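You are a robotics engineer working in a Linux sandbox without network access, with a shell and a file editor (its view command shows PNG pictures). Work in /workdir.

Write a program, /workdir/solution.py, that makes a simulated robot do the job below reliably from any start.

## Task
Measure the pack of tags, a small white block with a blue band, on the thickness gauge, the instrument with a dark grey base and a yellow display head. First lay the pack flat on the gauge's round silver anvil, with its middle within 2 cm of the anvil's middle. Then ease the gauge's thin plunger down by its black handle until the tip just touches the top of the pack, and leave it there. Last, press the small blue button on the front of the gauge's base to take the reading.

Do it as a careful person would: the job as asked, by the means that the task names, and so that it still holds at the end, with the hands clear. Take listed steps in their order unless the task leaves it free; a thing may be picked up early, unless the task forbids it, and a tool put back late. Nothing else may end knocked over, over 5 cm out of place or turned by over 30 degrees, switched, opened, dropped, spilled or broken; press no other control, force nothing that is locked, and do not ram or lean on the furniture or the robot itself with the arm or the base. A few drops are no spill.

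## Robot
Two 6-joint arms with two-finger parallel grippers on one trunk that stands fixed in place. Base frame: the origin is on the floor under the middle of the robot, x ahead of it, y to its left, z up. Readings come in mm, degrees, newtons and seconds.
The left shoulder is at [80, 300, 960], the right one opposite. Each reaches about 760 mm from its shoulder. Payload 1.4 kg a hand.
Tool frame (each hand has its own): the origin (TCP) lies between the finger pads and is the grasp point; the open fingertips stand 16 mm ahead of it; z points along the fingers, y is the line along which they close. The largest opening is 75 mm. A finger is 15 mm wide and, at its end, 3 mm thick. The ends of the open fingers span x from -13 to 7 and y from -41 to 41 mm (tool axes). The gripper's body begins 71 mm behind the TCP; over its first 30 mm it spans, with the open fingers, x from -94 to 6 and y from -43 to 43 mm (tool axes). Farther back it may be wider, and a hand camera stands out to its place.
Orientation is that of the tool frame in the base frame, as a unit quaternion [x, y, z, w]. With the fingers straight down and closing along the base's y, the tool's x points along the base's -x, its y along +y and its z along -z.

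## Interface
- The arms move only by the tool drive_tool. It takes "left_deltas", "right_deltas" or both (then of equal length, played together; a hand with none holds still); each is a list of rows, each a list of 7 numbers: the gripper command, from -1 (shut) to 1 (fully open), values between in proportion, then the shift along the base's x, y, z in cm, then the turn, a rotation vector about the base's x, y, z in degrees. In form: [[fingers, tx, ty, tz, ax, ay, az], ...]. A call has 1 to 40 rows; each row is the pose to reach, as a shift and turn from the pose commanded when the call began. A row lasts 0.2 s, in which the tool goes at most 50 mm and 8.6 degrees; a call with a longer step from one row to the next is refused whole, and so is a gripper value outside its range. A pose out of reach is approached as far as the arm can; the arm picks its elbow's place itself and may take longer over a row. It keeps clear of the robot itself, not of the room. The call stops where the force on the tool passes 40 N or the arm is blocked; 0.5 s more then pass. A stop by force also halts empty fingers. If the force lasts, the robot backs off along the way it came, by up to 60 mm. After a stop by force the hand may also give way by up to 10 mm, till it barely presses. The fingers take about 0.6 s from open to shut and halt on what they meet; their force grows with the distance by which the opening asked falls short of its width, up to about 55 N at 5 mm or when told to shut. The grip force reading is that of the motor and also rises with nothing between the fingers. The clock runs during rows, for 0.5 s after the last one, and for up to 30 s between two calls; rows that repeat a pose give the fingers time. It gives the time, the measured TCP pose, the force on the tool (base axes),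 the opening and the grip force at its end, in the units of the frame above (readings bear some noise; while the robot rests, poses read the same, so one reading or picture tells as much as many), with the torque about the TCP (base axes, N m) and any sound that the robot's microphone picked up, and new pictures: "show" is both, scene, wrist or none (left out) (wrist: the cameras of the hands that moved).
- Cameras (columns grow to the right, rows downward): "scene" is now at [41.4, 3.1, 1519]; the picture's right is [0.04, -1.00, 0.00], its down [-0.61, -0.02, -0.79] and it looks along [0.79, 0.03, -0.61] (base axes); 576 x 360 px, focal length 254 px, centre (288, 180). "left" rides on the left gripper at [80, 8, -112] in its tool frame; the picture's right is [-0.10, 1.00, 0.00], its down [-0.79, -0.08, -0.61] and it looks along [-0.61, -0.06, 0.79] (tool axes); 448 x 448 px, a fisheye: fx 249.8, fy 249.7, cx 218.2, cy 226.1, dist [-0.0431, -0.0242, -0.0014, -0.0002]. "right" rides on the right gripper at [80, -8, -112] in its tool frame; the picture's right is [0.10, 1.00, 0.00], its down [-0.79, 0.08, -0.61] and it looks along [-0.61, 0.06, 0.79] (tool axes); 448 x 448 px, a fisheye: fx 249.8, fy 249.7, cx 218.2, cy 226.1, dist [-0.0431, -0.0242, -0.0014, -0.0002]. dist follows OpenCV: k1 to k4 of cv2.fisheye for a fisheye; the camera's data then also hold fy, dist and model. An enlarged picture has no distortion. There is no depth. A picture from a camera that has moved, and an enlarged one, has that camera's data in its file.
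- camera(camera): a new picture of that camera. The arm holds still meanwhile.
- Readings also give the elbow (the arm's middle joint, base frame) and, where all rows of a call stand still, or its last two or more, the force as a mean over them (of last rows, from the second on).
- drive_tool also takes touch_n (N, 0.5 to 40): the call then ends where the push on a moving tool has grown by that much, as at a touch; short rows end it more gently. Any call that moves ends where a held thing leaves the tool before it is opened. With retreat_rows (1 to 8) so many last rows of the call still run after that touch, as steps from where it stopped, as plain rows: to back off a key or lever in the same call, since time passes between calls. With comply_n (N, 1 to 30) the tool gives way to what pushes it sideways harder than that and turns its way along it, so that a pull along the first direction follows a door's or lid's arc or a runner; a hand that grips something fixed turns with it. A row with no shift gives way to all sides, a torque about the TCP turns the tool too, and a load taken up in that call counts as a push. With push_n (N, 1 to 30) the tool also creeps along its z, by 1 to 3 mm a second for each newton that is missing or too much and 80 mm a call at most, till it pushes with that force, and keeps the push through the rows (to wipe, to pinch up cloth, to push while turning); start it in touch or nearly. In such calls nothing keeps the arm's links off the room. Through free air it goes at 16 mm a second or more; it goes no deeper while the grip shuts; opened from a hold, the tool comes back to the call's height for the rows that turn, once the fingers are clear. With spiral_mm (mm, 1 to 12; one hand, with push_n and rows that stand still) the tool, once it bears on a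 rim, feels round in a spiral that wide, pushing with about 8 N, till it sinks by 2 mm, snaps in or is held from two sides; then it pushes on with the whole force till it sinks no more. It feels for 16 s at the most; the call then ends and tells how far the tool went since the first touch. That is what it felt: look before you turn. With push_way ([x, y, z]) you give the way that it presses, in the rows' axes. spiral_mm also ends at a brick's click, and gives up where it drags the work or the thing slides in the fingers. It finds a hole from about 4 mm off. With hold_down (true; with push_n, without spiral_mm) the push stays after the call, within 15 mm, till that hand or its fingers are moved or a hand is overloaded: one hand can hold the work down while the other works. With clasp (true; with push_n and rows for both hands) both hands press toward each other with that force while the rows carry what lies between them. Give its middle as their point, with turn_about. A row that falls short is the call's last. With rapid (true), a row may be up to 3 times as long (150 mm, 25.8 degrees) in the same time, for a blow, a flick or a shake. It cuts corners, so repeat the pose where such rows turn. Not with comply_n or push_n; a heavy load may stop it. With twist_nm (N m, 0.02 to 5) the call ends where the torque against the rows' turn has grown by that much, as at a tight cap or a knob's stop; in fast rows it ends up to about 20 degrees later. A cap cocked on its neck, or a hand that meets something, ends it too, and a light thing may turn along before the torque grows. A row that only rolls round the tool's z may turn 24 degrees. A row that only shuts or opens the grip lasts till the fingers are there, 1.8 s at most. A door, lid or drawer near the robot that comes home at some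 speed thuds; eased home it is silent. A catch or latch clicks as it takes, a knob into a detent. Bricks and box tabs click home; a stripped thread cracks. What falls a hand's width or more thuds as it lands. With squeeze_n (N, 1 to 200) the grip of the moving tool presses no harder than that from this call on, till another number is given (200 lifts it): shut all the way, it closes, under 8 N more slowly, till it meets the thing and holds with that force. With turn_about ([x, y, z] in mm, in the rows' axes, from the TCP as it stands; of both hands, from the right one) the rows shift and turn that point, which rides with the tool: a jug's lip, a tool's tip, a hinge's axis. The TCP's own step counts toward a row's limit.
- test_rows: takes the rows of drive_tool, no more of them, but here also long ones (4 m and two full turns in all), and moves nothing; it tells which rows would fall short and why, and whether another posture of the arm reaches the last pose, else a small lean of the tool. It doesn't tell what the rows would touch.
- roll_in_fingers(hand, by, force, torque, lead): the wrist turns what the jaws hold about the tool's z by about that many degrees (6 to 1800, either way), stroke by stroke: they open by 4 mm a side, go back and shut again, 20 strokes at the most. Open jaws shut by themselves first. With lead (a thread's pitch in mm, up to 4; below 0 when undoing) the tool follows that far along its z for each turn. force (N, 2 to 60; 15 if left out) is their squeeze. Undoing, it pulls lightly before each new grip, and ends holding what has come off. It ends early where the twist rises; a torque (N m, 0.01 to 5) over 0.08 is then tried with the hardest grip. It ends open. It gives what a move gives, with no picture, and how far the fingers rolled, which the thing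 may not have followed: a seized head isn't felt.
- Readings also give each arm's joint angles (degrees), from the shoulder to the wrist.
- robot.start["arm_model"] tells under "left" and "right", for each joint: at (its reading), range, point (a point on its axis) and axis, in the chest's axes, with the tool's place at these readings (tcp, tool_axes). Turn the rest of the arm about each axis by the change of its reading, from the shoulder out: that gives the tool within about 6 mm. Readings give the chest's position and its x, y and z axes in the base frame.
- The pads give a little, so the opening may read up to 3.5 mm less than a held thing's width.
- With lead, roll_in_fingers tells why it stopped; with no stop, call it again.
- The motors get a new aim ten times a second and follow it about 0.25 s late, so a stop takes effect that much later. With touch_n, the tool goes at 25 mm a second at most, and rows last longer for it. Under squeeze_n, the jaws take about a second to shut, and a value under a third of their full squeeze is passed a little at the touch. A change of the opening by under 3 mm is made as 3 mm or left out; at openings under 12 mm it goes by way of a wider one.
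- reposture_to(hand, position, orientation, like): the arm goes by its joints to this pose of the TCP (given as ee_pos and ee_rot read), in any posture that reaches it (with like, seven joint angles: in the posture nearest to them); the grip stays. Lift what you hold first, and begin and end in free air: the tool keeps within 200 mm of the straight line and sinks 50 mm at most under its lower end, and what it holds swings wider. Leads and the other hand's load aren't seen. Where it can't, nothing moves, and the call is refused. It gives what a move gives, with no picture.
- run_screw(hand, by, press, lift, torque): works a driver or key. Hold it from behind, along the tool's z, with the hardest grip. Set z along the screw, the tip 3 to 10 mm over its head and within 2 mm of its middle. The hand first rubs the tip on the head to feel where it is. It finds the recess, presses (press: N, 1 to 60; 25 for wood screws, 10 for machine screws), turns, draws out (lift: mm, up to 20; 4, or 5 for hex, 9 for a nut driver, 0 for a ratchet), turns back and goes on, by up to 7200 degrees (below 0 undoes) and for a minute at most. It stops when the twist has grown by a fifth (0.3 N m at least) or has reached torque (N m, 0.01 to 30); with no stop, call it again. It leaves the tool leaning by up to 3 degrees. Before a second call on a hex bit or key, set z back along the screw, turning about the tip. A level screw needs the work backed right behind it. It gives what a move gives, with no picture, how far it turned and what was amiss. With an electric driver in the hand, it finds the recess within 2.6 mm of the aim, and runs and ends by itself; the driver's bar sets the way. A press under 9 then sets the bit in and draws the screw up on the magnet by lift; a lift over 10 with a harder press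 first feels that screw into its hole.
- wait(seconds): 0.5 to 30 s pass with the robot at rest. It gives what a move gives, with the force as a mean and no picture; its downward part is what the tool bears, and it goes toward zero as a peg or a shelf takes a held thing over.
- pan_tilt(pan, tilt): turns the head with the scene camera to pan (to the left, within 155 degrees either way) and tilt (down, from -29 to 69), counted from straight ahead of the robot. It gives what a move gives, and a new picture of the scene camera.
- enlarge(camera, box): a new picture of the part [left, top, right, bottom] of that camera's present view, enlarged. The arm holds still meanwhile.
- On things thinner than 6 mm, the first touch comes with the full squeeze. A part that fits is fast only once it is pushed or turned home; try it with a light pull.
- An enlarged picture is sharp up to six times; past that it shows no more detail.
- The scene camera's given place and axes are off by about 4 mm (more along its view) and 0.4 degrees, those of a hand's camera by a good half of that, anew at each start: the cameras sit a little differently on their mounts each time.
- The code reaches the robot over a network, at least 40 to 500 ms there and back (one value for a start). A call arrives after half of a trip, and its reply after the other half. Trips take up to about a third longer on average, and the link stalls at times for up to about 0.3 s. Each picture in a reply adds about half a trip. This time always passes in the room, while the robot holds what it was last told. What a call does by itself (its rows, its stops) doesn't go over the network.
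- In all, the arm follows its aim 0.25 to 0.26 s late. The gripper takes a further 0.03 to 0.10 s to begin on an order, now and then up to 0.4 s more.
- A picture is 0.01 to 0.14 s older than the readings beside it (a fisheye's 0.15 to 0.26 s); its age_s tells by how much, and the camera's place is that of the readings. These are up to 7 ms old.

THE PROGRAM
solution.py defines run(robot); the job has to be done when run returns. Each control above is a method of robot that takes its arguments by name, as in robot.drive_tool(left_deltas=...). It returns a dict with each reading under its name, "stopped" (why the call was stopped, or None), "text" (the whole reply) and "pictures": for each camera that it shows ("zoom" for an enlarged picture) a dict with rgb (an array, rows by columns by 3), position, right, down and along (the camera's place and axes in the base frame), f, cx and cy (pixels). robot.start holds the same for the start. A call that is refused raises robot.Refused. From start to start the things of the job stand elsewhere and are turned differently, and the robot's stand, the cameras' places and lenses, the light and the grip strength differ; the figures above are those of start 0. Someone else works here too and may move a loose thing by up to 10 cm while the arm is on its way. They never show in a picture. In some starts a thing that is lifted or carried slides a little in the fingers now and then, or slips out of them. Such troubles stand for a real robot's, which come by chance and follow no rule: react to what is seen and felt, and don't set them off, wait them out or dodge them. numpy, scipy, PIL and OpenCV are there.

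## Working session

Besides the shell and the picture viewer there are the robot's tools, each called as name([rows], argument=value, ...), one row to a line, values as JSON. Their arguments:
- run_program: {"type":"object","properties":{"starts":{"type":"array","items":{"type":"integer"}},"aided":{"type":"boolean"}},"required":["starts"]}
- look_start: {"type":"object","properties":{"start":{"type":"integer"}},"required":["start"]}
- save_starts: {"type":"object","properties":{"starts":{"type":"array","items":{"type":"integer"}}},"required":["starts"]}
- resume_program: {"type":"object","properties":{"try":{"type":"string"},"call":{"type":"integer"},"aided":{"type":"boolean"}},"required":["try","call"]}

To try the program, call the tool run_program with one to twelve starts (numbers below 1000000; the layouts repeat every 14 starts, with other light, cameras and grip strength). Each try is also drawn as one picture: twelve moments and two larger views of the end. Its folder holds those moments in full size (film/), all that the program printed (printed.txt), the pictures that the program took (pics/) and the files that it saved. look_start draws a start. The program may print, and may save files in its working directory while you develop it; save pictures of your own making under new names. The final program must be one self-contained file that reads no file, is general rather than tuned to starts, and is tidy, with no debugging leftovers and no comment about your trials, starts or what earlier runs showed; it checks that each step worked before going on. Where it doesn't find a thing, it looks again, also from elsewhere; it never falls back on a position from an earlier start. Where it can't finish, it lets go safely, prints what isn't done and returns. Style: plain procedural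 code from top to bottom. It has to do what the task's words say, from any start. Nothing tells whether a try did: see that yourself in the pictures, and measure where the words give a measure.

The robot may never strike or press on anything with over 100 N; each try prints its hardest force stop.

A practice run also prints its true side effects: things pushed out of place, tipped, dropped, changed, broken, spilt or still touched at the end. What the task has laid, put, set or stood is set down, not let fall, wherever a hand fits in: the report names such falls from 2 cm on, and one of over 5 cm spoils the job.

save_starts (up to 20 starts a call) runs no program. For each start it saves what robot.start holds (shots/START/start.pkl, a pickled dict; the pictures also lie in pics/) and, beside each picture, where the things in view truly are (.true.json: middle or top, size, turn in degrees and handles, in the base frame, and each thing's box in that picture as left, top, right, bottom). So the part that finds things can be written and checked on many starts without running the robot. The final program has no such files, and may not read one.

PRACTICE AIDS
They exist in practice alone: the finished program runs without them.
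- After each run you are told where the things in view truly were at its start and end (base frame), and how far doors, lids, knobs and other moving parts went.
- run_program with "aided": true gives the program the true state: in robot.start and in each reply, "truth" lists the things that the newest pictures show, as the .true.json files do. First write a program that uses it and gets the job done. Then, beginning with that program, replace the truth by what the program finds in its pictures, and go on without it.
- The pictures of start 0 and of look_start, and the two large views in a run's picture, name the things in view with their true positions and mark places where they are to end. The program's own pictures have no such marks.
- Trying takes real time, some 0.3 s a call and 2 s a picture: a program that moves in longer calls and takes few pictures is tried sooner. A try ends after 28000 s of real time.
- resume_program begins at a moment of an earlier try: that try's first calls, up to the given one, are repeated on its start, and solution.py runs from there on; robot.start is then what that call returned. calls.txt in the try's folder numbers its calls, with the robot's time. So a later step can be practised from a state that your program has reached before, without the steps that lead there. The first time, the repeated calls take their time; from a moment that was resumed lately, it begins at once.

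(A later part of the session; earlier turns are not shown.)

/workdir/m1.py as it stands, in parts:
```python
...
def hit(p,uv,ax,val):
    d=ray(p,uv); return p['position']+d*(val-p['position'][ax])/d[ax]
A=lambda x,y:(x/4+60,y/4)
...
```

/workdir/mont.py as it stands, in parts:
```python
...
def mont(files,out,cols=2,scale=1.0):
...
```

View /workdir/m.png

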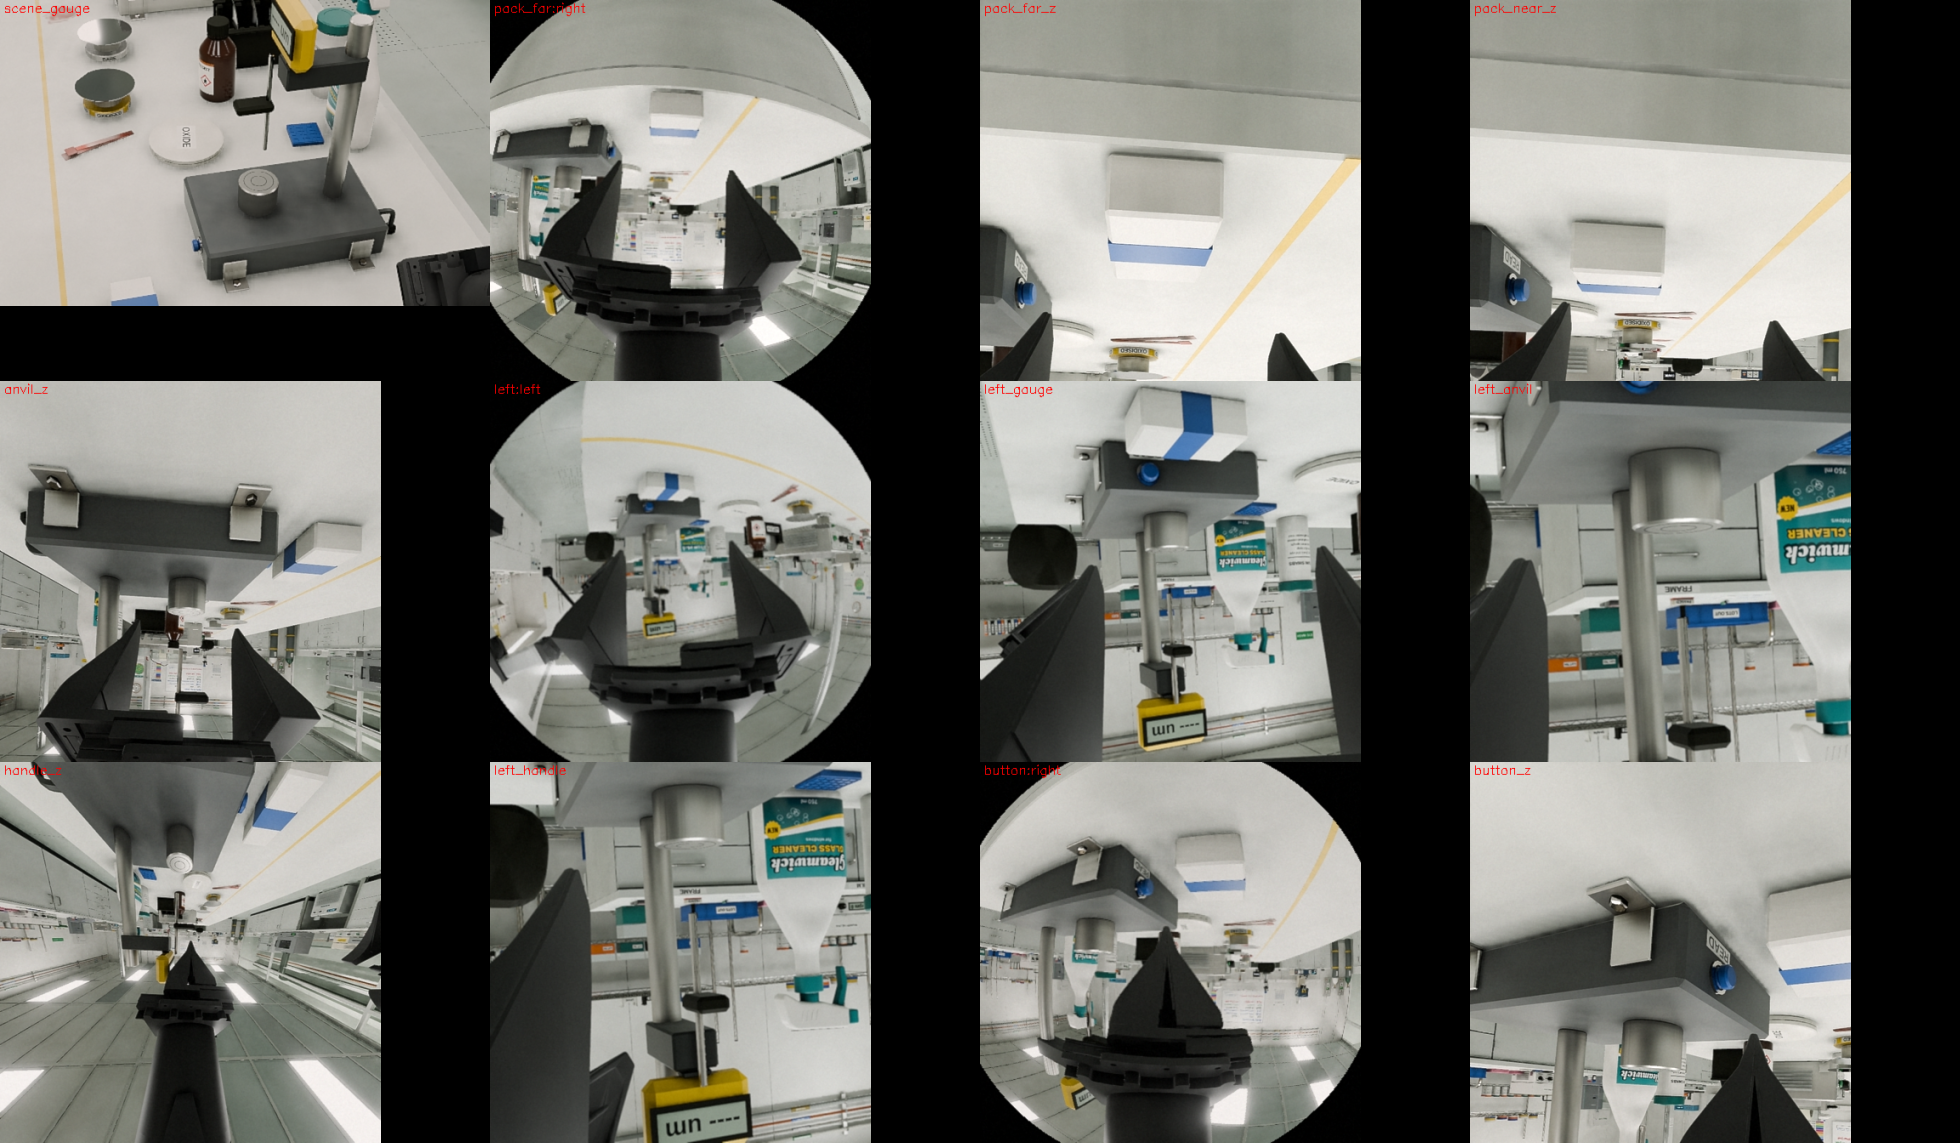

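```bash
cd /workdir; cat > vis.py <<'EOF'
import itertools

import cv2
import numpy as np
from numpy.linalg import inv, norm
from scipy.ndimage import map_coordinates
from scipy.spatial import ConvexHull
from scipy.spatial.transform import Rotation


# ---------------------------------------------------------------- poses (4 x 4, mm and degrees)

def pose(place=(0, 0, 0), turn=(0, 0, 0)):
    """Pose from a place and a rotation vector; both may be stacks."""
    place, turn = np.broadcast_arrays(np.asarray(place, float), np.asarray(turn, float))
    out = np.zeros(place.shape[:-1] + (4, 4))
    out[..., :3, :3] = Rotation.from_rotvec(turn.copy(), degrees=True).as_matrix()
    out[..., :3, 3] = place
    out[..., 3, 3] = 1
    return out


def turn_of(frame):
    return Rotation.from_matrix(frame[:3, :3]).as_rotvec(degrees=True)


def carry(frame, points):
    """Points moved by a pose, or by each of a stack of poses."""
    moved = np.asarray(points, float) @ np.swapaxes(frame[..., :3, :3], -1, -2)
    return moved + (frame[:, None, :3, 3] if frame.ndim == 3 else frame[:3, 3])


def nudged(frame, axes, step):
    """A pose shifted by step[:3] and turned by step[3:], both in the given axes."""
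    step = np.asarray(step, float)
    return axes @ pose(step[..., :3], step[..., 3:]) @ inv(axes) @ frame


def grid(*ranges):
    return np.array(list(itertools.product(*[np.atleast_1d(r) for r in ranges])), float)


# ---------------------------------------------------------------- shapes

def block(x, y, z, bevel=0.0):
    """Corners of a box with bevelled edges."""
    low, high = np.array([x, y, z], float).T
    signs = grid(*[(-1, 1)] * 3)
    half = (high - low) / 2
    return np.vstack([(low + high) / 2 + signs * (half - bevel + bevel * e) for e in np.eye(3)])


def drum(x, y, z, radius, bevel=0.0):
    """Corners of a cylinder with bevelled rims; its axis is the one given as a range."""
    axis = [np.size(v) for v in (x, y, z)].index(2)
    start, end = (x, y, z)[axis]
    middle = np.array([np.mean(v) for v in (x, y, z)], float)
    angles = np.linspace(0, 2 * np.pi, 24, endpoint=False)
    ring = np.insert(np.c_[np.cos(angles), np.sin(angles)], axis, 0, axis=1)
    rings = []
    for level, inset in ((start, bevel), (start + bevel, 0), (end - bevel, 0), (end, bevel)):
        middle[axis] = level
        rings.append(middle + ring * (radius - inset))
    return np.vstack(rings)


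def solid(corners, tone=None, bare_axis=None):
    """A convex part. tone tells how it stands out (None: it only hides other things);
    faces square to bare_axis do not show that tone."""
    hull = ConvexHull(corners)
    planes = hull.equations
    edges = [(*np.delete(hull.simplices[i], k), i, j)
             for i, others in enumerate(hull.neighbors) for k, j in enumerate(others)
             if j > i and planes[i, :3] @ planes[j, :3] < 0.99999]
    painted = np.ones(len(planes), bool) if bare_axis is None else abs(planes[:, bare_axis]) < 0.9
    return dict(corners=np.asarray(corners, float), planes=planes, edges=np.array(edges), painted=painted,
                bounds=np.unique(planes.round(5), axis=0), tone=tone)


def moved(parts, frame):
    """The same parts at another pose."""
    return [dict(part, corners=carry(frame, part['corners']), planes=part['planes'] @ inv(frame),
                 bounds=part['bounds'] @ inv(frame)) for part in parts]


# ---------------------------------------------------------------- fitting shapes to pictures

DARK, BLUE, YELLOW, PLAIN = range(4)


def make_view(picture):
    """A picture with its camera's pose and one white-balanced map for each tone."""
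    rgb = picture['rgb'].astype(np.float32)
    light = rgb.min(axis=2)
    rgb /= np.median(rgb[light >= np.percentile(light, 70)], axis=0) + 1
    red, green, blue = np.moveaxis(cv2.GaussianBlur(rgb, (0, 0), 0.7), 2, 0)
    grey = (red + green + blue) / 3
    camera = pose(picture['position'])
    axes = np.column_stack([picture['right'], picture['down'], picture['along']])
    camera[:3, :3] = Rotation.from_matrix(axes).as_matrix()
    return dict(picture, camera=camera, hiders=[],
                maps=np.stack([-grey, blue - red, (red + green) / 2 - blue, 2.5 * grey]))


def project(view, points):
    """Pixel coordinates (column, row) of points."""
    x, y, z = np.moveaxis(carry(inv(view['camera']), points), -1, 0)
    if 'dist' in view:
        radius = np.hypot(x, y) + 1e-9
        angle = np.minimum(np.arctan2(radius, z), 1.3)
        scale = angle * np.polyval(np.r_[view['dist'][::-1], 1], angle ** 2) / radius
    else:
        scale = 1 / np.maximum(z, 1)
    return np.stack([view['cx'] - 0.5 + view['f'] * scale * x, view['cy'] - 0.5 + view['f'] * scale * y], axis=-1)


def in_picture(view, pixels, margin=4):
    height, width = view['maps'].shape[1:]
    inside = ((pixels >= margin) & (pixels < np.array([width, height]) - 1 - margin)).all(axis=-1)
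    if 'dist' in view:
        inside &= norm(pixels - [view['cx'], view['cy']], axis=-1) < 0.9 * view['f']
    return inside


def hidden(eye, points, parts):
    """Which points lie behind one of the parts."""
    rays = points - eye
    last = 1 - 1.5 / norm(rays, axis=1)
    behind = np.zeros(len(points), bool)
    for part in parts:
        slope = rays @ part['bounds'][:, :3].T + 1e-12
        crossing = -(part['bounds'] @ np.r_[eye, 1]) / slope
        enter = np.where(slope < 0, crossing, 0).max(axis=1)
        leave = np.where(slope > 0, crossing, np.inf).min(axis=1)
        behind |= np.maximum(enter, 0) < np.minimum(leave, last)
    return behind


def outline(view, parts, frame, spacing=5.0):
    """Visible points on the parts' outlines: place in the parts' frame, inward direction
    in the picture, tone and the part's number."""
    eye = carry(inv(frame), view['camera'][:3, 3])
    hiders = moved(view['hiders'], inv(frame))
    rows = [np.zeros((0, 14))]
    for number, part in enumerate(parts):
        if part['tone'] is None:
            continue
        shown = (part['planes'] @ np.r_[eye, 1] > 0) & part['painted']
        a, b, i, j = part['edges'][shown[part['edges'][:, 2]] != shown[part['edges'][:, 3]]].T
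        if not len(a):
            continue
        start, along = part['corners'][a], part['corners'][b] - part['corners'][a]
        face, other = part['planes'][np.where(shown[i], i, j), :3], part['planes'][np.where(shown[i], j, i), :3]
        inward = face * np.sum(face * other, axis=1, keepdims=True) - other
        ends = [project(view, carry(frame, p)) for p in (start, start + along)]
        total = np.r_[0, np.cumsum(np.minimum(norm(ends[1] - ends[0], axis=1), 600) + 1e-6)]
        stations = np.arange(spacing / 2, total[-1], spacing)
        k = np.searchsorted(total, stations) - 1
        frac = ((stations - total[k]) / np.diff(total)[k])
        points = start[k] + along[k] * frac[:, None]
        free = ~hidden(eye, points, [p for p in parts if p is not part and p['painted'].all()] + hiders)
        rows.append(np.c_[points, along[k], inward[k], np.tile([part['tone'], number], (len(k), 1)), a[k], b[k], frac][free])
    rows = np.vstack(rows)
    points = rows[:, :3]
    pixels, ahead, inside = [project(view, carry(frame, points + 1e-3 * d)) for d in (0, rows[:, 3:6], rows[:, 6:9])]
    normals = (ahead - pixels) @ [[0, 1], [-1, 0]]
    normals *= np.sign(np.sum(normals * (inside - pixels), axis=1, keepdims=True)) / (norm(normals, axis=1, keepdims=True) + 1e-12)
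    keep = in_picture(view, pixels)
    view['_assoc'] = rows[keep, 11:]
    return points[keep], normals[keep], rows[keep, 9].astype(int), rows[keep, 10].astype(int)


def coarse_scores(view, parts, frame, candidates, blur):
    """How well the outline, as it looks at frame, follows the picture's edges at each candidate pose."""
    if blur not in view.setdefault('slopes', {}):
        soft = [cv2.GaussianBlur(m, (0, 0), blur) for m in view['maps']]
        slopes = np.stack([np.stack(np.gradient(m)[::-1], axis=-1) for m in soft]) * blur
        view['slopes'][blur] = slopes / np.sqrt(np.sum(slopes ** 2, axis=-1, keepdims=True) + 0.03 ** 2)
    points, normals, tones, _ = outline(view, parts, frame, spacing=2.5 * blur)
    pixels = project(view, carry(candidates, points))
    inside = in_picture(view, pixels)
    column, row = np.moveaxis(np.rint(pixels * inside[..., None]).astype(int), -1, 0)
    match = np.sum(view['slopes'][blur][tones, row, column] * normals, axis=-1)
    match = np.where(tones == PLAIN, 0.5 * match ** 4, np.maximum(match, 0) ** 4)
    return np.sum(match * inside, axis=1) / max(len(points), 10)


def find_edges(view, pixels, normals, tones, reach):
    """Offset along each normal to the likeliest edge nearby, and that edge's strength (0 to 1)."""
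    offsets = np.arange(-int(2 * reach) - 2, int(2 * reach) + 3)
    sideways = normals @ [[0, 1], [-1, 0]]
    spots = (pixels[:, None, None] + normals[:, None, None] * offsets[None, :, None, None]
             + sideways[:, None, None] * np.array([-1.5, 0, 1.5])[None, None, :, None])
    layer = np.broadcast_to(tones[:, None, None], spots.shape[:-1])
    profile = map_coordinates(view['maps'], [layer, spots[..., 1], spots[..., 0]], order=1, mode='nearest').mean(axis=2)
    slope = np.gradient(profile, axis=1)
    slope = np.where(tones[:, None] == PLAIN, abs(slope), np.maximum(slope, 0))
    before, here, after = slope[:, :-2], slope[:, 1:-1], slope[:, 2:]
    place = offsets[1:-1] + np.clip((after - before) / np.maximum(4 * here - 2 * before - 2 * after, 1e-6), -0.5, 0.5)
    strength = here ** 2 / (here ** 2 + 0.035 ** 2) * ((here >= before) & (here > after))
    best = np.argmax(strength * np.sqrt(here) * np.exp(-0.5 * (place / reach) ** 2), axis=1)
    index = np.arange(len(pixels))
    return place[index, best], strength[index, best]


def refine(views, parts, frame, prior, axes, slack, reaches=(6, 4, 3, 2, 1.5, 1.5)):
    """Pull a pose onto the edges in the views. It may leave prior by about slack (mm and degrees
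    in the given axes). Returns the pose and, for each part, the outline's points found and expected."""
    weight = 1 / np.asarray(slack, float) ** 2
    for reach in reaches:
        normal, gradient = np.diag(weight), np.zeros(6)
        found, expected = np.zeros(len(parts)), np.zeros(len(parts))
        away = inv(axes) @ frame @ inv(prior) @ axes
        gradient -= weight * np.r_[away[:3, 3], turn_of(away)]
        for view in views:
            points, normals, tones, numbers = outline(view, parts, frame)
            pixels = project(view, carry(frame, points))
            offset, strength = find_edges(view, pixels, normals, tones, reach)
            shifted = project(view, carry(nudged(frame, axes, 0.01 * np.eye(6)), points))
            jacobian = np.sum((shifted - pixels) * normals, axis=-1).T / 0.01
            trust = strength * np.where(tones == PLAIN, 0.4, 1) / (1 + (offset / (0.6 * reach)) ** 2) / reach
            normal = normal + jacobian.T @ (jacobian * trust[:, None])
            gradient += jacobian.T @ (trust * offset)
            found += np.bincount(numbers, strength * (abs(offset) < 1.2), len(parts))
            expected += np.bincount(numbers, minlength=len(parts))
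        frame = nudged(frame, axes, np.linalg.solve(normal, gradient))
    return frame, found, expected
EOF
cat > vdbg.py <<'EOF'
from vis import *
def draw(view,parts,frame,txt=None,s=1.5):
    im=cv2.resize(np.ascontiguousarray(view['rgb'][...,::-1]),None,fx=s,fy=s,interpolation=cv2.INTER_CUBIC)
    pts,n,t,_=outline(view,parts,frame,4)
    px=project(view,carry(frame,pts))
    if len(px):
        off,st=find_edges(view,px,n,t,1.5)
        for p,o,q in zip(px,off,st):
            cv2.circle(im,tuple(np.rint(((p+.5)*s-.5)*16).astype(int)),14,(0,255,0) if abs(o)<1.2 and q>.4 else (0,0,255),-1,cv2.LINE_AA,4)
    if txt: cv2.putText(im,txt,(4,16),0,.5,(255,0,255),1)
    return im
EOF
cat > model0.py <<'EOF'
from vis import *
P0=dict(bx=78,by0=-148,by1=84,bz=-38,bb=4, ay=4,ar=26,az=0,ab=2, cy=-100,cr=14,cz=205, mx=20,my0=-110,my1=-16,mz0=141,mz1=169,mb=3,
 hx=42,hy0=-40,hy1=-14,hz0=169,hz1=229,hb=6, gx=9.5,gy0=-6,gy1=42,gz0=110,gz1=122,gb=3, ux=-40,uz=-59,ur=8,uy0=87,uy1=96,ub=1.5, ry=0,rz0=50,rz1=178,rr=3,
 sx=34,sz0=180,sz1=218,sy=-11, kw=12,kb=2,ke=0.3, k0=46,k1=-118,kh=15,kz=-50)
def gauge_corners(p):
    return [(block((-p['bx'],p['bx']),(p['by0'],p['by1']),(-90,p['bz']),p['bb']),DARK),
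     (drum(0,p['ay'],(p['bz']-2,p['az']),p['ar'],p['ab']),PLAIN),
     (drum(0,p['cy'],(p['bz']-2,p['cz']),p['cr'],1.5),PLAIN),
     (block((-p['mx'],p['mx']),(p['my0'],p['my1']),(p['mz0'],p['mz1']),p['mb']),DARK),
     (block((-p['hx'],p['hx']),(p['hy0'],p['hy1']),(p['hz0'],p['hz1']),p['hb']),YELLOW),
     (block((-p['gx'],p['gx']),(p['gy0'],p['gy1']),(p['gz0'],p['gz1']),p['gb']),DARK),
     (drum(p['ux'],(p['uy0'],p['uy1']),p['uz'],p['ur'],p['ub']),BLUE),
     (drum(0,p['ry'],(p['rz0'],p['rz1']),p['rr'],.3),PLAIN),
     (block((-p['sx'],p['sx']),(p['hy1']-1,p['sy']),(p['sz0'],p['sz1']),.2),DARK),
     (block((-p['bx']-3,-p['bx']+1),(p['k0']-p['kh'],p['k0']+p['kh']),(-90,p['kz']),.2),PLAIN),
     (block((-p['bx']-3,-p['bx']+1),(p['k1']-p['kh'],p['k1']+p['kh']),(-90,p['kz']),.2),PLAIN)]
def pack_corners(p):
    e=p['ke']
    return [(block((-43,43),(-27,27),(-15,15),p['kb']),PLAIN),(block((-p['kw'],p['kw']),(-27-e,27+e),(-15-e,15+e)),BLUE)]
def gauge(p): return [solid(c,t) for c,t in gauge_corners(p)]
def pack(p):
    c=pack_corners(p); return [solid(*c[0]),solid(*c[1],bare_axis=0)]
def hand_parts(w):
    out=[solid(block((-96,9),(-46,46),(-100,-55))),solid(drum(-44,0,(-190,-90),33))]
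    for s in (-1,1):
        out.append(solid([(x,s*(w/2+y),z) for x,y,z in [(9,-1.5,18),(9,5,18),(-6,-1.5,18),(-6,5,18),(9,-1.5,-64),(9,29,-64),(-96,-1.5,-64),(-96,29,-64),(-96,-1.5,-44),(-96,15,-44)]]))
    return out
def tool(r,hand):
    T=pose(r[hand+'_ee_pos']); T[:3,:3]=Rotation.from_quat(r[hand+'_ee_rot']).as_matrix(); return T
def views(run):
    from dat import log
    out={}; last=None; truth={}
    for tag,r in log(run):
        if 'time' in r: last=r
        truth=dict(truth); truth.update({t['name']:t for t in r.get('truth',[])})
        if tag=='move': continue
        for c,p in r.get('pictures',{}).items():
            v=make_view(p); v['hiders']=sum([moved(hand_parts(last[h+'_grip_width']),tool(last,h)) for h in ('left','right')],[])
            v['truth']=truth; v['r']=last
            out[tag if c=='zoom' else tag+':'+c]=v
    return out
def locate(view,parts,prior,scene=False):
    ax=view['camera'].copy()
    d=prior[:3,3]-ax[:3,3]
    px=np.degrees(1/view['f']); blur=max(3,round(view['f']/110))
    stp=1.5*blur*px; span=2.5 if scene else 10
    a=np.arange(-span,span+.01,stp)
    steps=grid(0,0,0,a,a,[0] if scene else [-5,-2.5,0,2.5,5])
    ax[:3,:3]=Rotation.align_vectors([d],[ax[:3,2]])[0].as_matrix()@ax[:3,:3]
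    C=nudged(prior,ax,steps); sc=coarse_scores(view,parts,prior,C,blur)
    best=None
    for k in range(3):
        i=np.argmax(sc); sc[(abs(steps[:,3:5]-steps[i,3:5])<2.1*stp).all(1)]=-1
        F,f,e=refine([view],parts,C[i],prior,ax,[5,5,8,.5,.5,.5] if scene else [15,15,15,4,4,4],(8,6,6,4,4,3,2,1.5,1.5))
        q=f.sum()/max(e.sum(),1)
        if best is None or q>best[0]: best=(q,F,f,e)
    return best
EOF
cat > t1.py <<'EOF'
from model0 import *; from vdbg import *; from mont import mont; import time
V=views('004_start3'); G=gauge(P0); ims=[]
for k in ['scene_gauge','anvil:right','left_gauge','left_handle','button:right','button_z']:
    v=V[k]; prior=pose(v['truth']['thickness gauge anvil']['top'])
    t=time.time(); q,F,f,e=locate(v,G,prior,k.startswith('scene'))
    print(k,round(q,2),np.round(F[:3,3]-prior[:3,3],1),np.round(turn_of(F),1),round(time.time()-t,2))
    ims.append(draw(v,G,F,k,1.4))
mont(ims,'m.png',3)
EOF
python3 t1.py
```

```text
scene_gauge 0.49 [-10.1  -9.8   3.1] [-0.2 -0.2 -0.6] 0.28
anvil:right 0.56 [ 0.9 -0.7 -5.7] [0.3 3.  0.6] 0.31
left_gauge 0.43 [-8.4  0.3 26.1] [-2.4 -1.8 -0.6] 0.31
left_handle 0.5 [-9.2 -1.8 26. ] [-2.5 -1.5 -0.2] 0.34
button:right 0.49 [ 4.2 -2.9 -4.9] [ 0.2  2.6 -0.3] 0.27
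button_z 0.4 [ 1.  -0.2 -5.5] [-0.4  0.9 -0. ] 0.35
```

View /workdir/m.png

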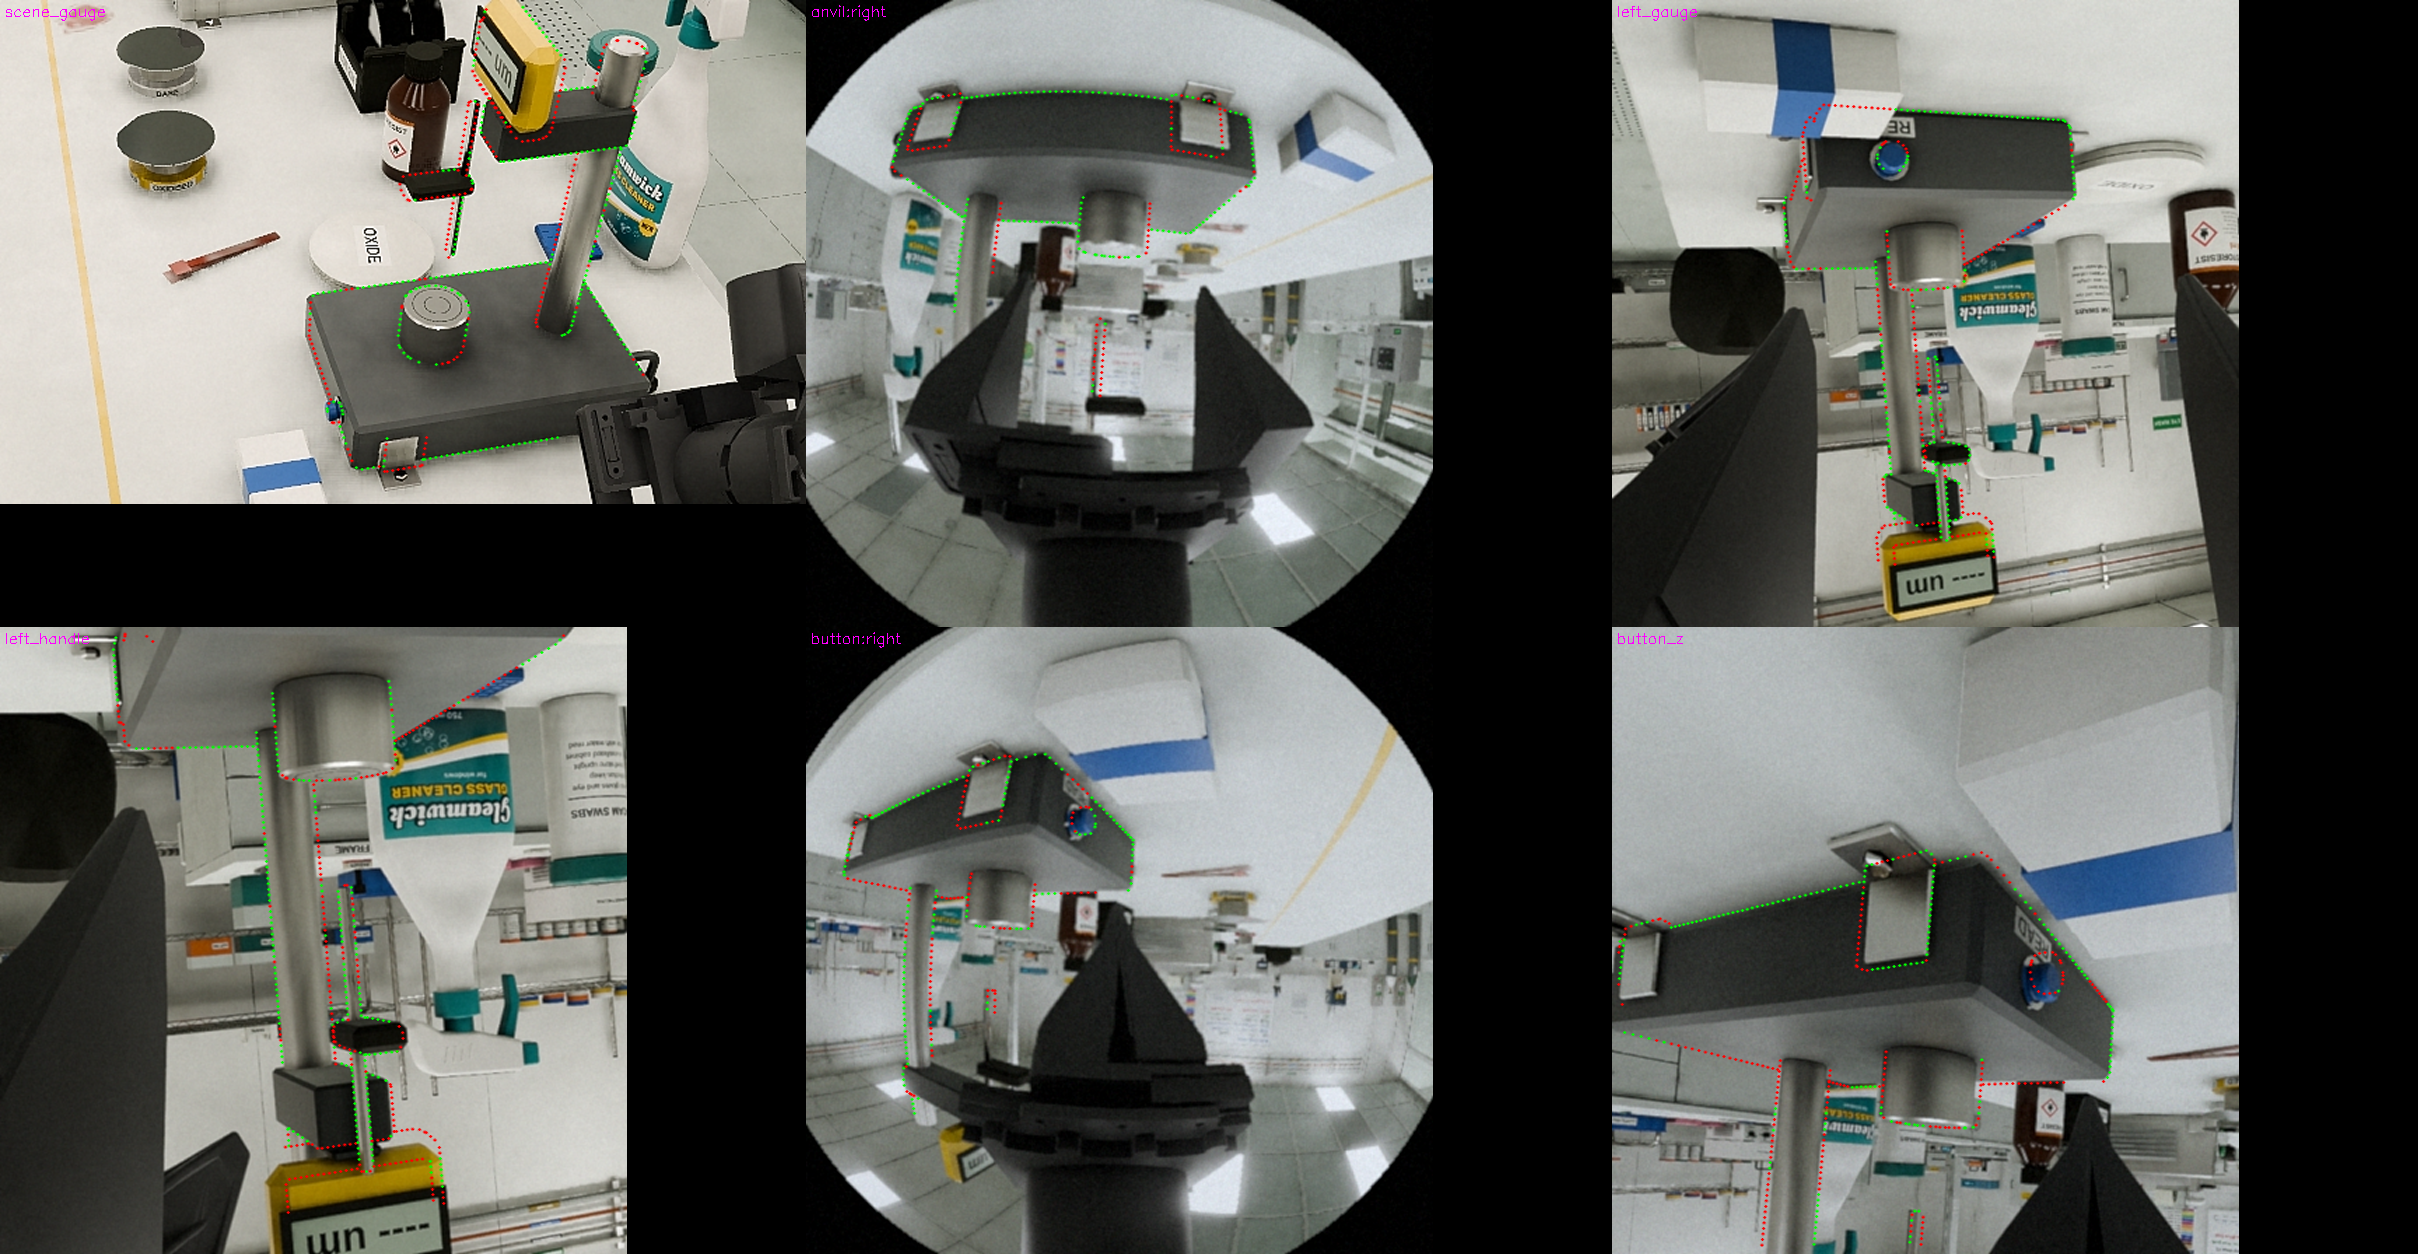

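```bash
cd /workdir; cat > ba.py <<'EOF'
from model0 import *; from vdbg import *; from mont import mont; import time,pickle,sys
import model0
p=dict(P0); p.update(hz0=175,hz1=237,hx=40,sz0=188,sz1=226,ry=-2,cy=-102,kh=13,k0=45,k1=-117,kz=-53,gy0=-7,gy1=39,ay=3)
def hand_parts(w):
    out=[solid(block((-96,9),(-46,46),(-100,-60))),solid(drum(-44,0,(-190,-90),33))]
    for s in (-1,1):
        out.append(solid([(x,s*(w/2+y),z) for x,y,z in [(9,-1.5,18),(9,5,18),(-6,-1.5,18),(-6,5,18),(9,-1.5,-64),(9,29,-64),(-96,-1.5,-64),(-96,29,-64),(-96,-1.5,-44),(-96,15,-44)]]))
    return out
model0.hand_parts=hand_parts
data=[]
for run in ['004_start%d'%i for i in (0,2,3,4,6,9)]:
    V=views(run)
    for k in ['scene_gauge','scene:scene','anvil:right','anvil_z','left_gauge','left_handle','button:right','button_z','pack_near:right','pack_far:right']:
        v=V[k]; a=np.array(v['truth']['thickness gauge anvil']['top']); t=v['truth']['blank tag pack']
        if k.startswith('scene'): t=V['start:scene']['truth']['blank tag pack']
        v['pk']=pose(np.array(t['centre'])-a,[0,0,(t['yaw']+90)%180-90]); v['name']=run+k; v['prior']=pose(a); data.append(v)
def parts(p,v,GP=None):
    G,K=GP or (gauge(p),pack(p)); return G+moved(K,v['pk'])
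def corners(p,v,C): return C[0]+[carry(v['pk'],c) for c in C[1]]
GP=(gauge(p),pack(p))
for v in data:
    q,v['F'],_,_=locate(v,parts(p,v,GP),v['prior'],'scene' in v['name'])
keys=[k for k in p if k not in ()]
pinit=dict(p)
for it,reach in enumerate([8,8,6,6,5,4,4,3,3,2,2,1.5,1.5,1.5]):
    GP=(gauge(p),pack(p))
    CS=[]
    for k in [None]+keys:
        pp=dict(p)
        if k: pp[k]+=0.01
        CS.append(([c for c,_ in gauge_corners(pp)],[c for c,_ in pack_corners(pp)]))
    off0=np.cumsum([0]+[len(c) for c in CS[0][0]+CS[0][1]])
    H=np.eye(len(keys))/5**2; g=-H@np.array([p[k]-pinit[k] for k in keys]); keep=[]; tot=[0,0]
    for v in data:
        pr=parts(p,v,GP); F=v['F']; ax=v['camera']
        pts,n,t,num=outline(v,pr,F); A=v['_assoc']
        px=project(v,carry(F,pts)); off,st=find_edges(v,px,n,t,reach)
        Jc=np.sum((project(v,carry(nudged(F,ax,.01*np.eye(6)),pts))-px)*n,-1).T/.01
        ia=off0[num]+A[:,0].astype(int); ib=off0[num]+A[:,1].astype(int); fr=A[:,2:3]
        X=[]
        for C in CS:
            c=np.vstack(corners(p,v,C)); X.append(c[ia]*(1-fr)+c[ib]*fr)
        X=np.array(X); U=project(v,X@F[:3,:3].T+F[:3,3])
        Jp=np.sum((U[1:]-U[0])*n,-1).T/.01
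        w=st*np.where(t==PLAIN,.4,1)/(1+(off/(.6*reach))**2)
        Hc=Jc.T@(Jc*w[:,None])+np.eye(6)*1e-3; B=Jp.T@(Jc*w[:,None]); gc=Jc.T@(w*off)
        H+=Jp.T@(Jp*w[:,None])-B@inv(Hc)@B.T; g+=Jp.T@(w*off)-B@inv(Hc)@gc
        keep.append((Hc,B,gc)); v['q']=(st*(abs(off)<1.2)).sum()/len(st); tot[0]+=v['q']
    d=np.linalg.solve(H,g)
    for k,x in zip(keys,d): p[k]+=x
    for k in ('ab','ub','kb','gb','mb','bb','hb','ke'): p[k]=max(p[k],.2)
    for v,(Hc,B,gc) in zip(data,keep): v['F']=nudged(v['F'],v['camera'],inv(Hc)@(gc-B.T@d))
    print(it,reach,round(tot[0]/len(data),3),round(abs(d).max(),2))
print({k:round(float(x),1) for k,x in p.items()})
print({k:round(float(x),2) for k,x in zip(keys,np.sqrt(np.diag(inv(H))))  if x>.3})
for v in data:
    if 'scene:' in v['name'] or '_z' in v['name'] or 'left_h' in v['name'] or 'far' in v['name']: continue
    h='left' if 'left' in v['name'] else 'right'; T=tool(v['r'],h); E=v['prior']@inv(v['F'])
    at=v['prior'][:3,3] if 'scene' in v['name'] else T[:3,3]
    print(v['name'][4:],round(v['q'],2),np.round(carry(E,at)-at,1),np.round(turn_of(E),1))
pickle.dump(p,open('p.pkl','wb'))
GP=(gauge(p),pack(p))
mont([draw(v,parts(p,v,GP),v['F'],v['name'],1.4) for v in data if 'start3' in v['name'] and any(k in v['name'] for k in ('scene_g','anvil_z','left_','button_z','near'))],'m.png',3)
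EOF
time python3 ba.py
```

```text
0 8 0.487 6.12
1 8 0.588 3.78
2 6 0.616 3.72
3 6 0.635 2.87
4 5 0.65 2.63
5 4 0.666 1.67
6 4 0.673 1.09
7 3 0.691 0.52
8 3 0.693 0.48
9 2 0.704 0.35
10 2 0.706 0.26
11 1.5 0.71 0.34
12 1.5 0.709 0.3
13 1.5 0.713 0.32
{'bx': 78.4, 'by0': -153.4, 'by1': 83.2, 'bz': -40.8, 'bb': 0.9, 'ay': -0.2, 'ar': 25.9, 'az': -6.7, 'ab': 0.2, 'cy': -105.7, 'cr': 12.8, 'cz': 210.0, 'mx': 17.8, 'my0': -115.9, 'my1': -19.6, 'mz0': 139.8, 'mz1': 169.8, 'mb': 2.4, 'hx': 41.4, 'hy0': -40.2, 'hy1': -15.1, 'hz0': 175.9, 'hz1': 234.7, 'hb': 6.8, 'gx': 12.0, 'gy0': -10.2, 'gy1': 34.1, 'gz0': 110.3, 'gz1': 121.8, 'gb': 3.2, 'ux': -39.3, 'uz': -58.9, 'ur': 7.2, 'uy0': 85.6, 'uy1': 95.0, 'ub': 0.2, 'ry': -5.7, 'rz0': 50.5, 'rz1': 179.0, 'rr': 2.8, 'sx': 39.7, 'sz0': 192.9, 'sz1': 226.6, 'sy': -13.3, 'kw': 11.7, 'kb': 2.0, 'ke': 0.2, 'k0': 48.8, 'k1': -122.1, 'kh': 14.0, 'kz': -56.5}
{'by0': 0.41, 'ab': 0.45, 'cy': 0.35, 'cz': 0.45, 'my0': 0.41, 'my1': 0.31, 'mz0': 0.31, 'mz1': 0.33, 'hy0': 0.31, 'hz0': 0.33, 'hz1': 0.4, 'gy0': 0.3, 'uy0': 0.33, 'ub': 0.43, 'rz1': 0.5, 'sz0': 0.34, 'sz1': 0.38, 'k1': 0.38}
start0scene_gauge 0.81 [-1.5 -1.2 -3.1] [ 0.3  0.1 -0.4]
start0anvil:right 0.73 [-1.9  1.7  1.8] [ 1.9 -1.3  0. ]
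start0left_gauge 0.67 [ 2.4 -0.3 -7. ] [1.9 2.3 1.7]
start0button:right 0.75 [ 0.2  3.1 -1.8] [ 2.1 -0.9 -0.3]
start0pack_near:right 0.42 [-3.5 11.4 20.8] [ 3.8  3.4 -1.7]
start2scene_gauge 0.79 [0.2 1.9 7.9] [ 0.1 -0.5  0.3]
start2anvil:right 0.69 [-6.9  0.8  2.2] [ 0.2 -1.1 -0.4]
start2left_gauge 0.72 [ 3.9  3.5 -9.3] [1.  4.3 1.8]
start2button:right 0.68 [-3.4  5.9  1.2] [-0.1 -1.1 -0.7]
start2pack_near:right 0.48 [-7.8  6.9 15.6] [ 1.7  1.3 -1.1]
start3scene_gauge 0.81 [2.9 9.5 2.8] [-0.1 -0.1  0.2]
start3anvil:right 0.74 [-6.9 -0.4  2.9] [-0.1 -1.9 -0.8]
start3left_gauge 0.67 [ 5.2 -3.2 -8.9] [2.6 1.2 0.7]
start3button:right 0.68 [-7.2  4.1  2.5] [ 0.4 -2.2 -0.1]
start3pack_near:right 0.67 [-6.7  1.6  2.6] [ 0.4 -2.1 -0.5]
start4scene_gauge 0.79 [-2.6 -2.3 -1.5] [-0.2 -0.1 -0.1]
start4anvil:right 0.72 [-4.2 -0.1  2.9] [-2.8 -1.   2.5]
start4left_gauge 0.71 [-6.2  3.8  3.1] [-1.9  2.5  3.7]
start4button:right 0.71 [-4.2  2.4  1.4] [-2.3  0.5  2.7]
start4pack_near:right 0.68 [-4.   2.1  2.3] [-2.6 -0.5  2.5]
start6scene_gauge 0.81 [-6.5  0.4  7.9] [ 0.3  0.2 -0.3]
start6anvil:right 0.75 [-6.3  2.9  5.7] [ 1.7 -2.2 -0.4]
start6left_gauge 0.71 [ 1.3  1.  -1.3] [ 1.2 -1.6 -1.4]
start6button:right 0.67 [-4.3  6.   2.3] [ 2.  -2.1 -0.4]
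start6pack_near:right 0.69 [-5.1  5.7  3.2] [ 2.  -1.4 -0.6]
start9scene_gauge 0.8 [-6.3 -8.6  1. ] [-0.3 -0.1 -0.6]
start9anvil:right 0.74 [-8.6  3.8 11.4] [-1.4 -3.5  1.8]
start9left_gauge 0.74 [1.7 4.9 1.9] [ 1. -3. -1.]
start9button:right 0.68 [-7.7  8.   7. ] [-0.1 -2.   2.2]
start9pack_near:right 0.66 [-8.7  8.4  9.5] [-0.3 -2.7  1.9]
real	0m36.703s
user	0m47.070s
sys	0m1.013s
```

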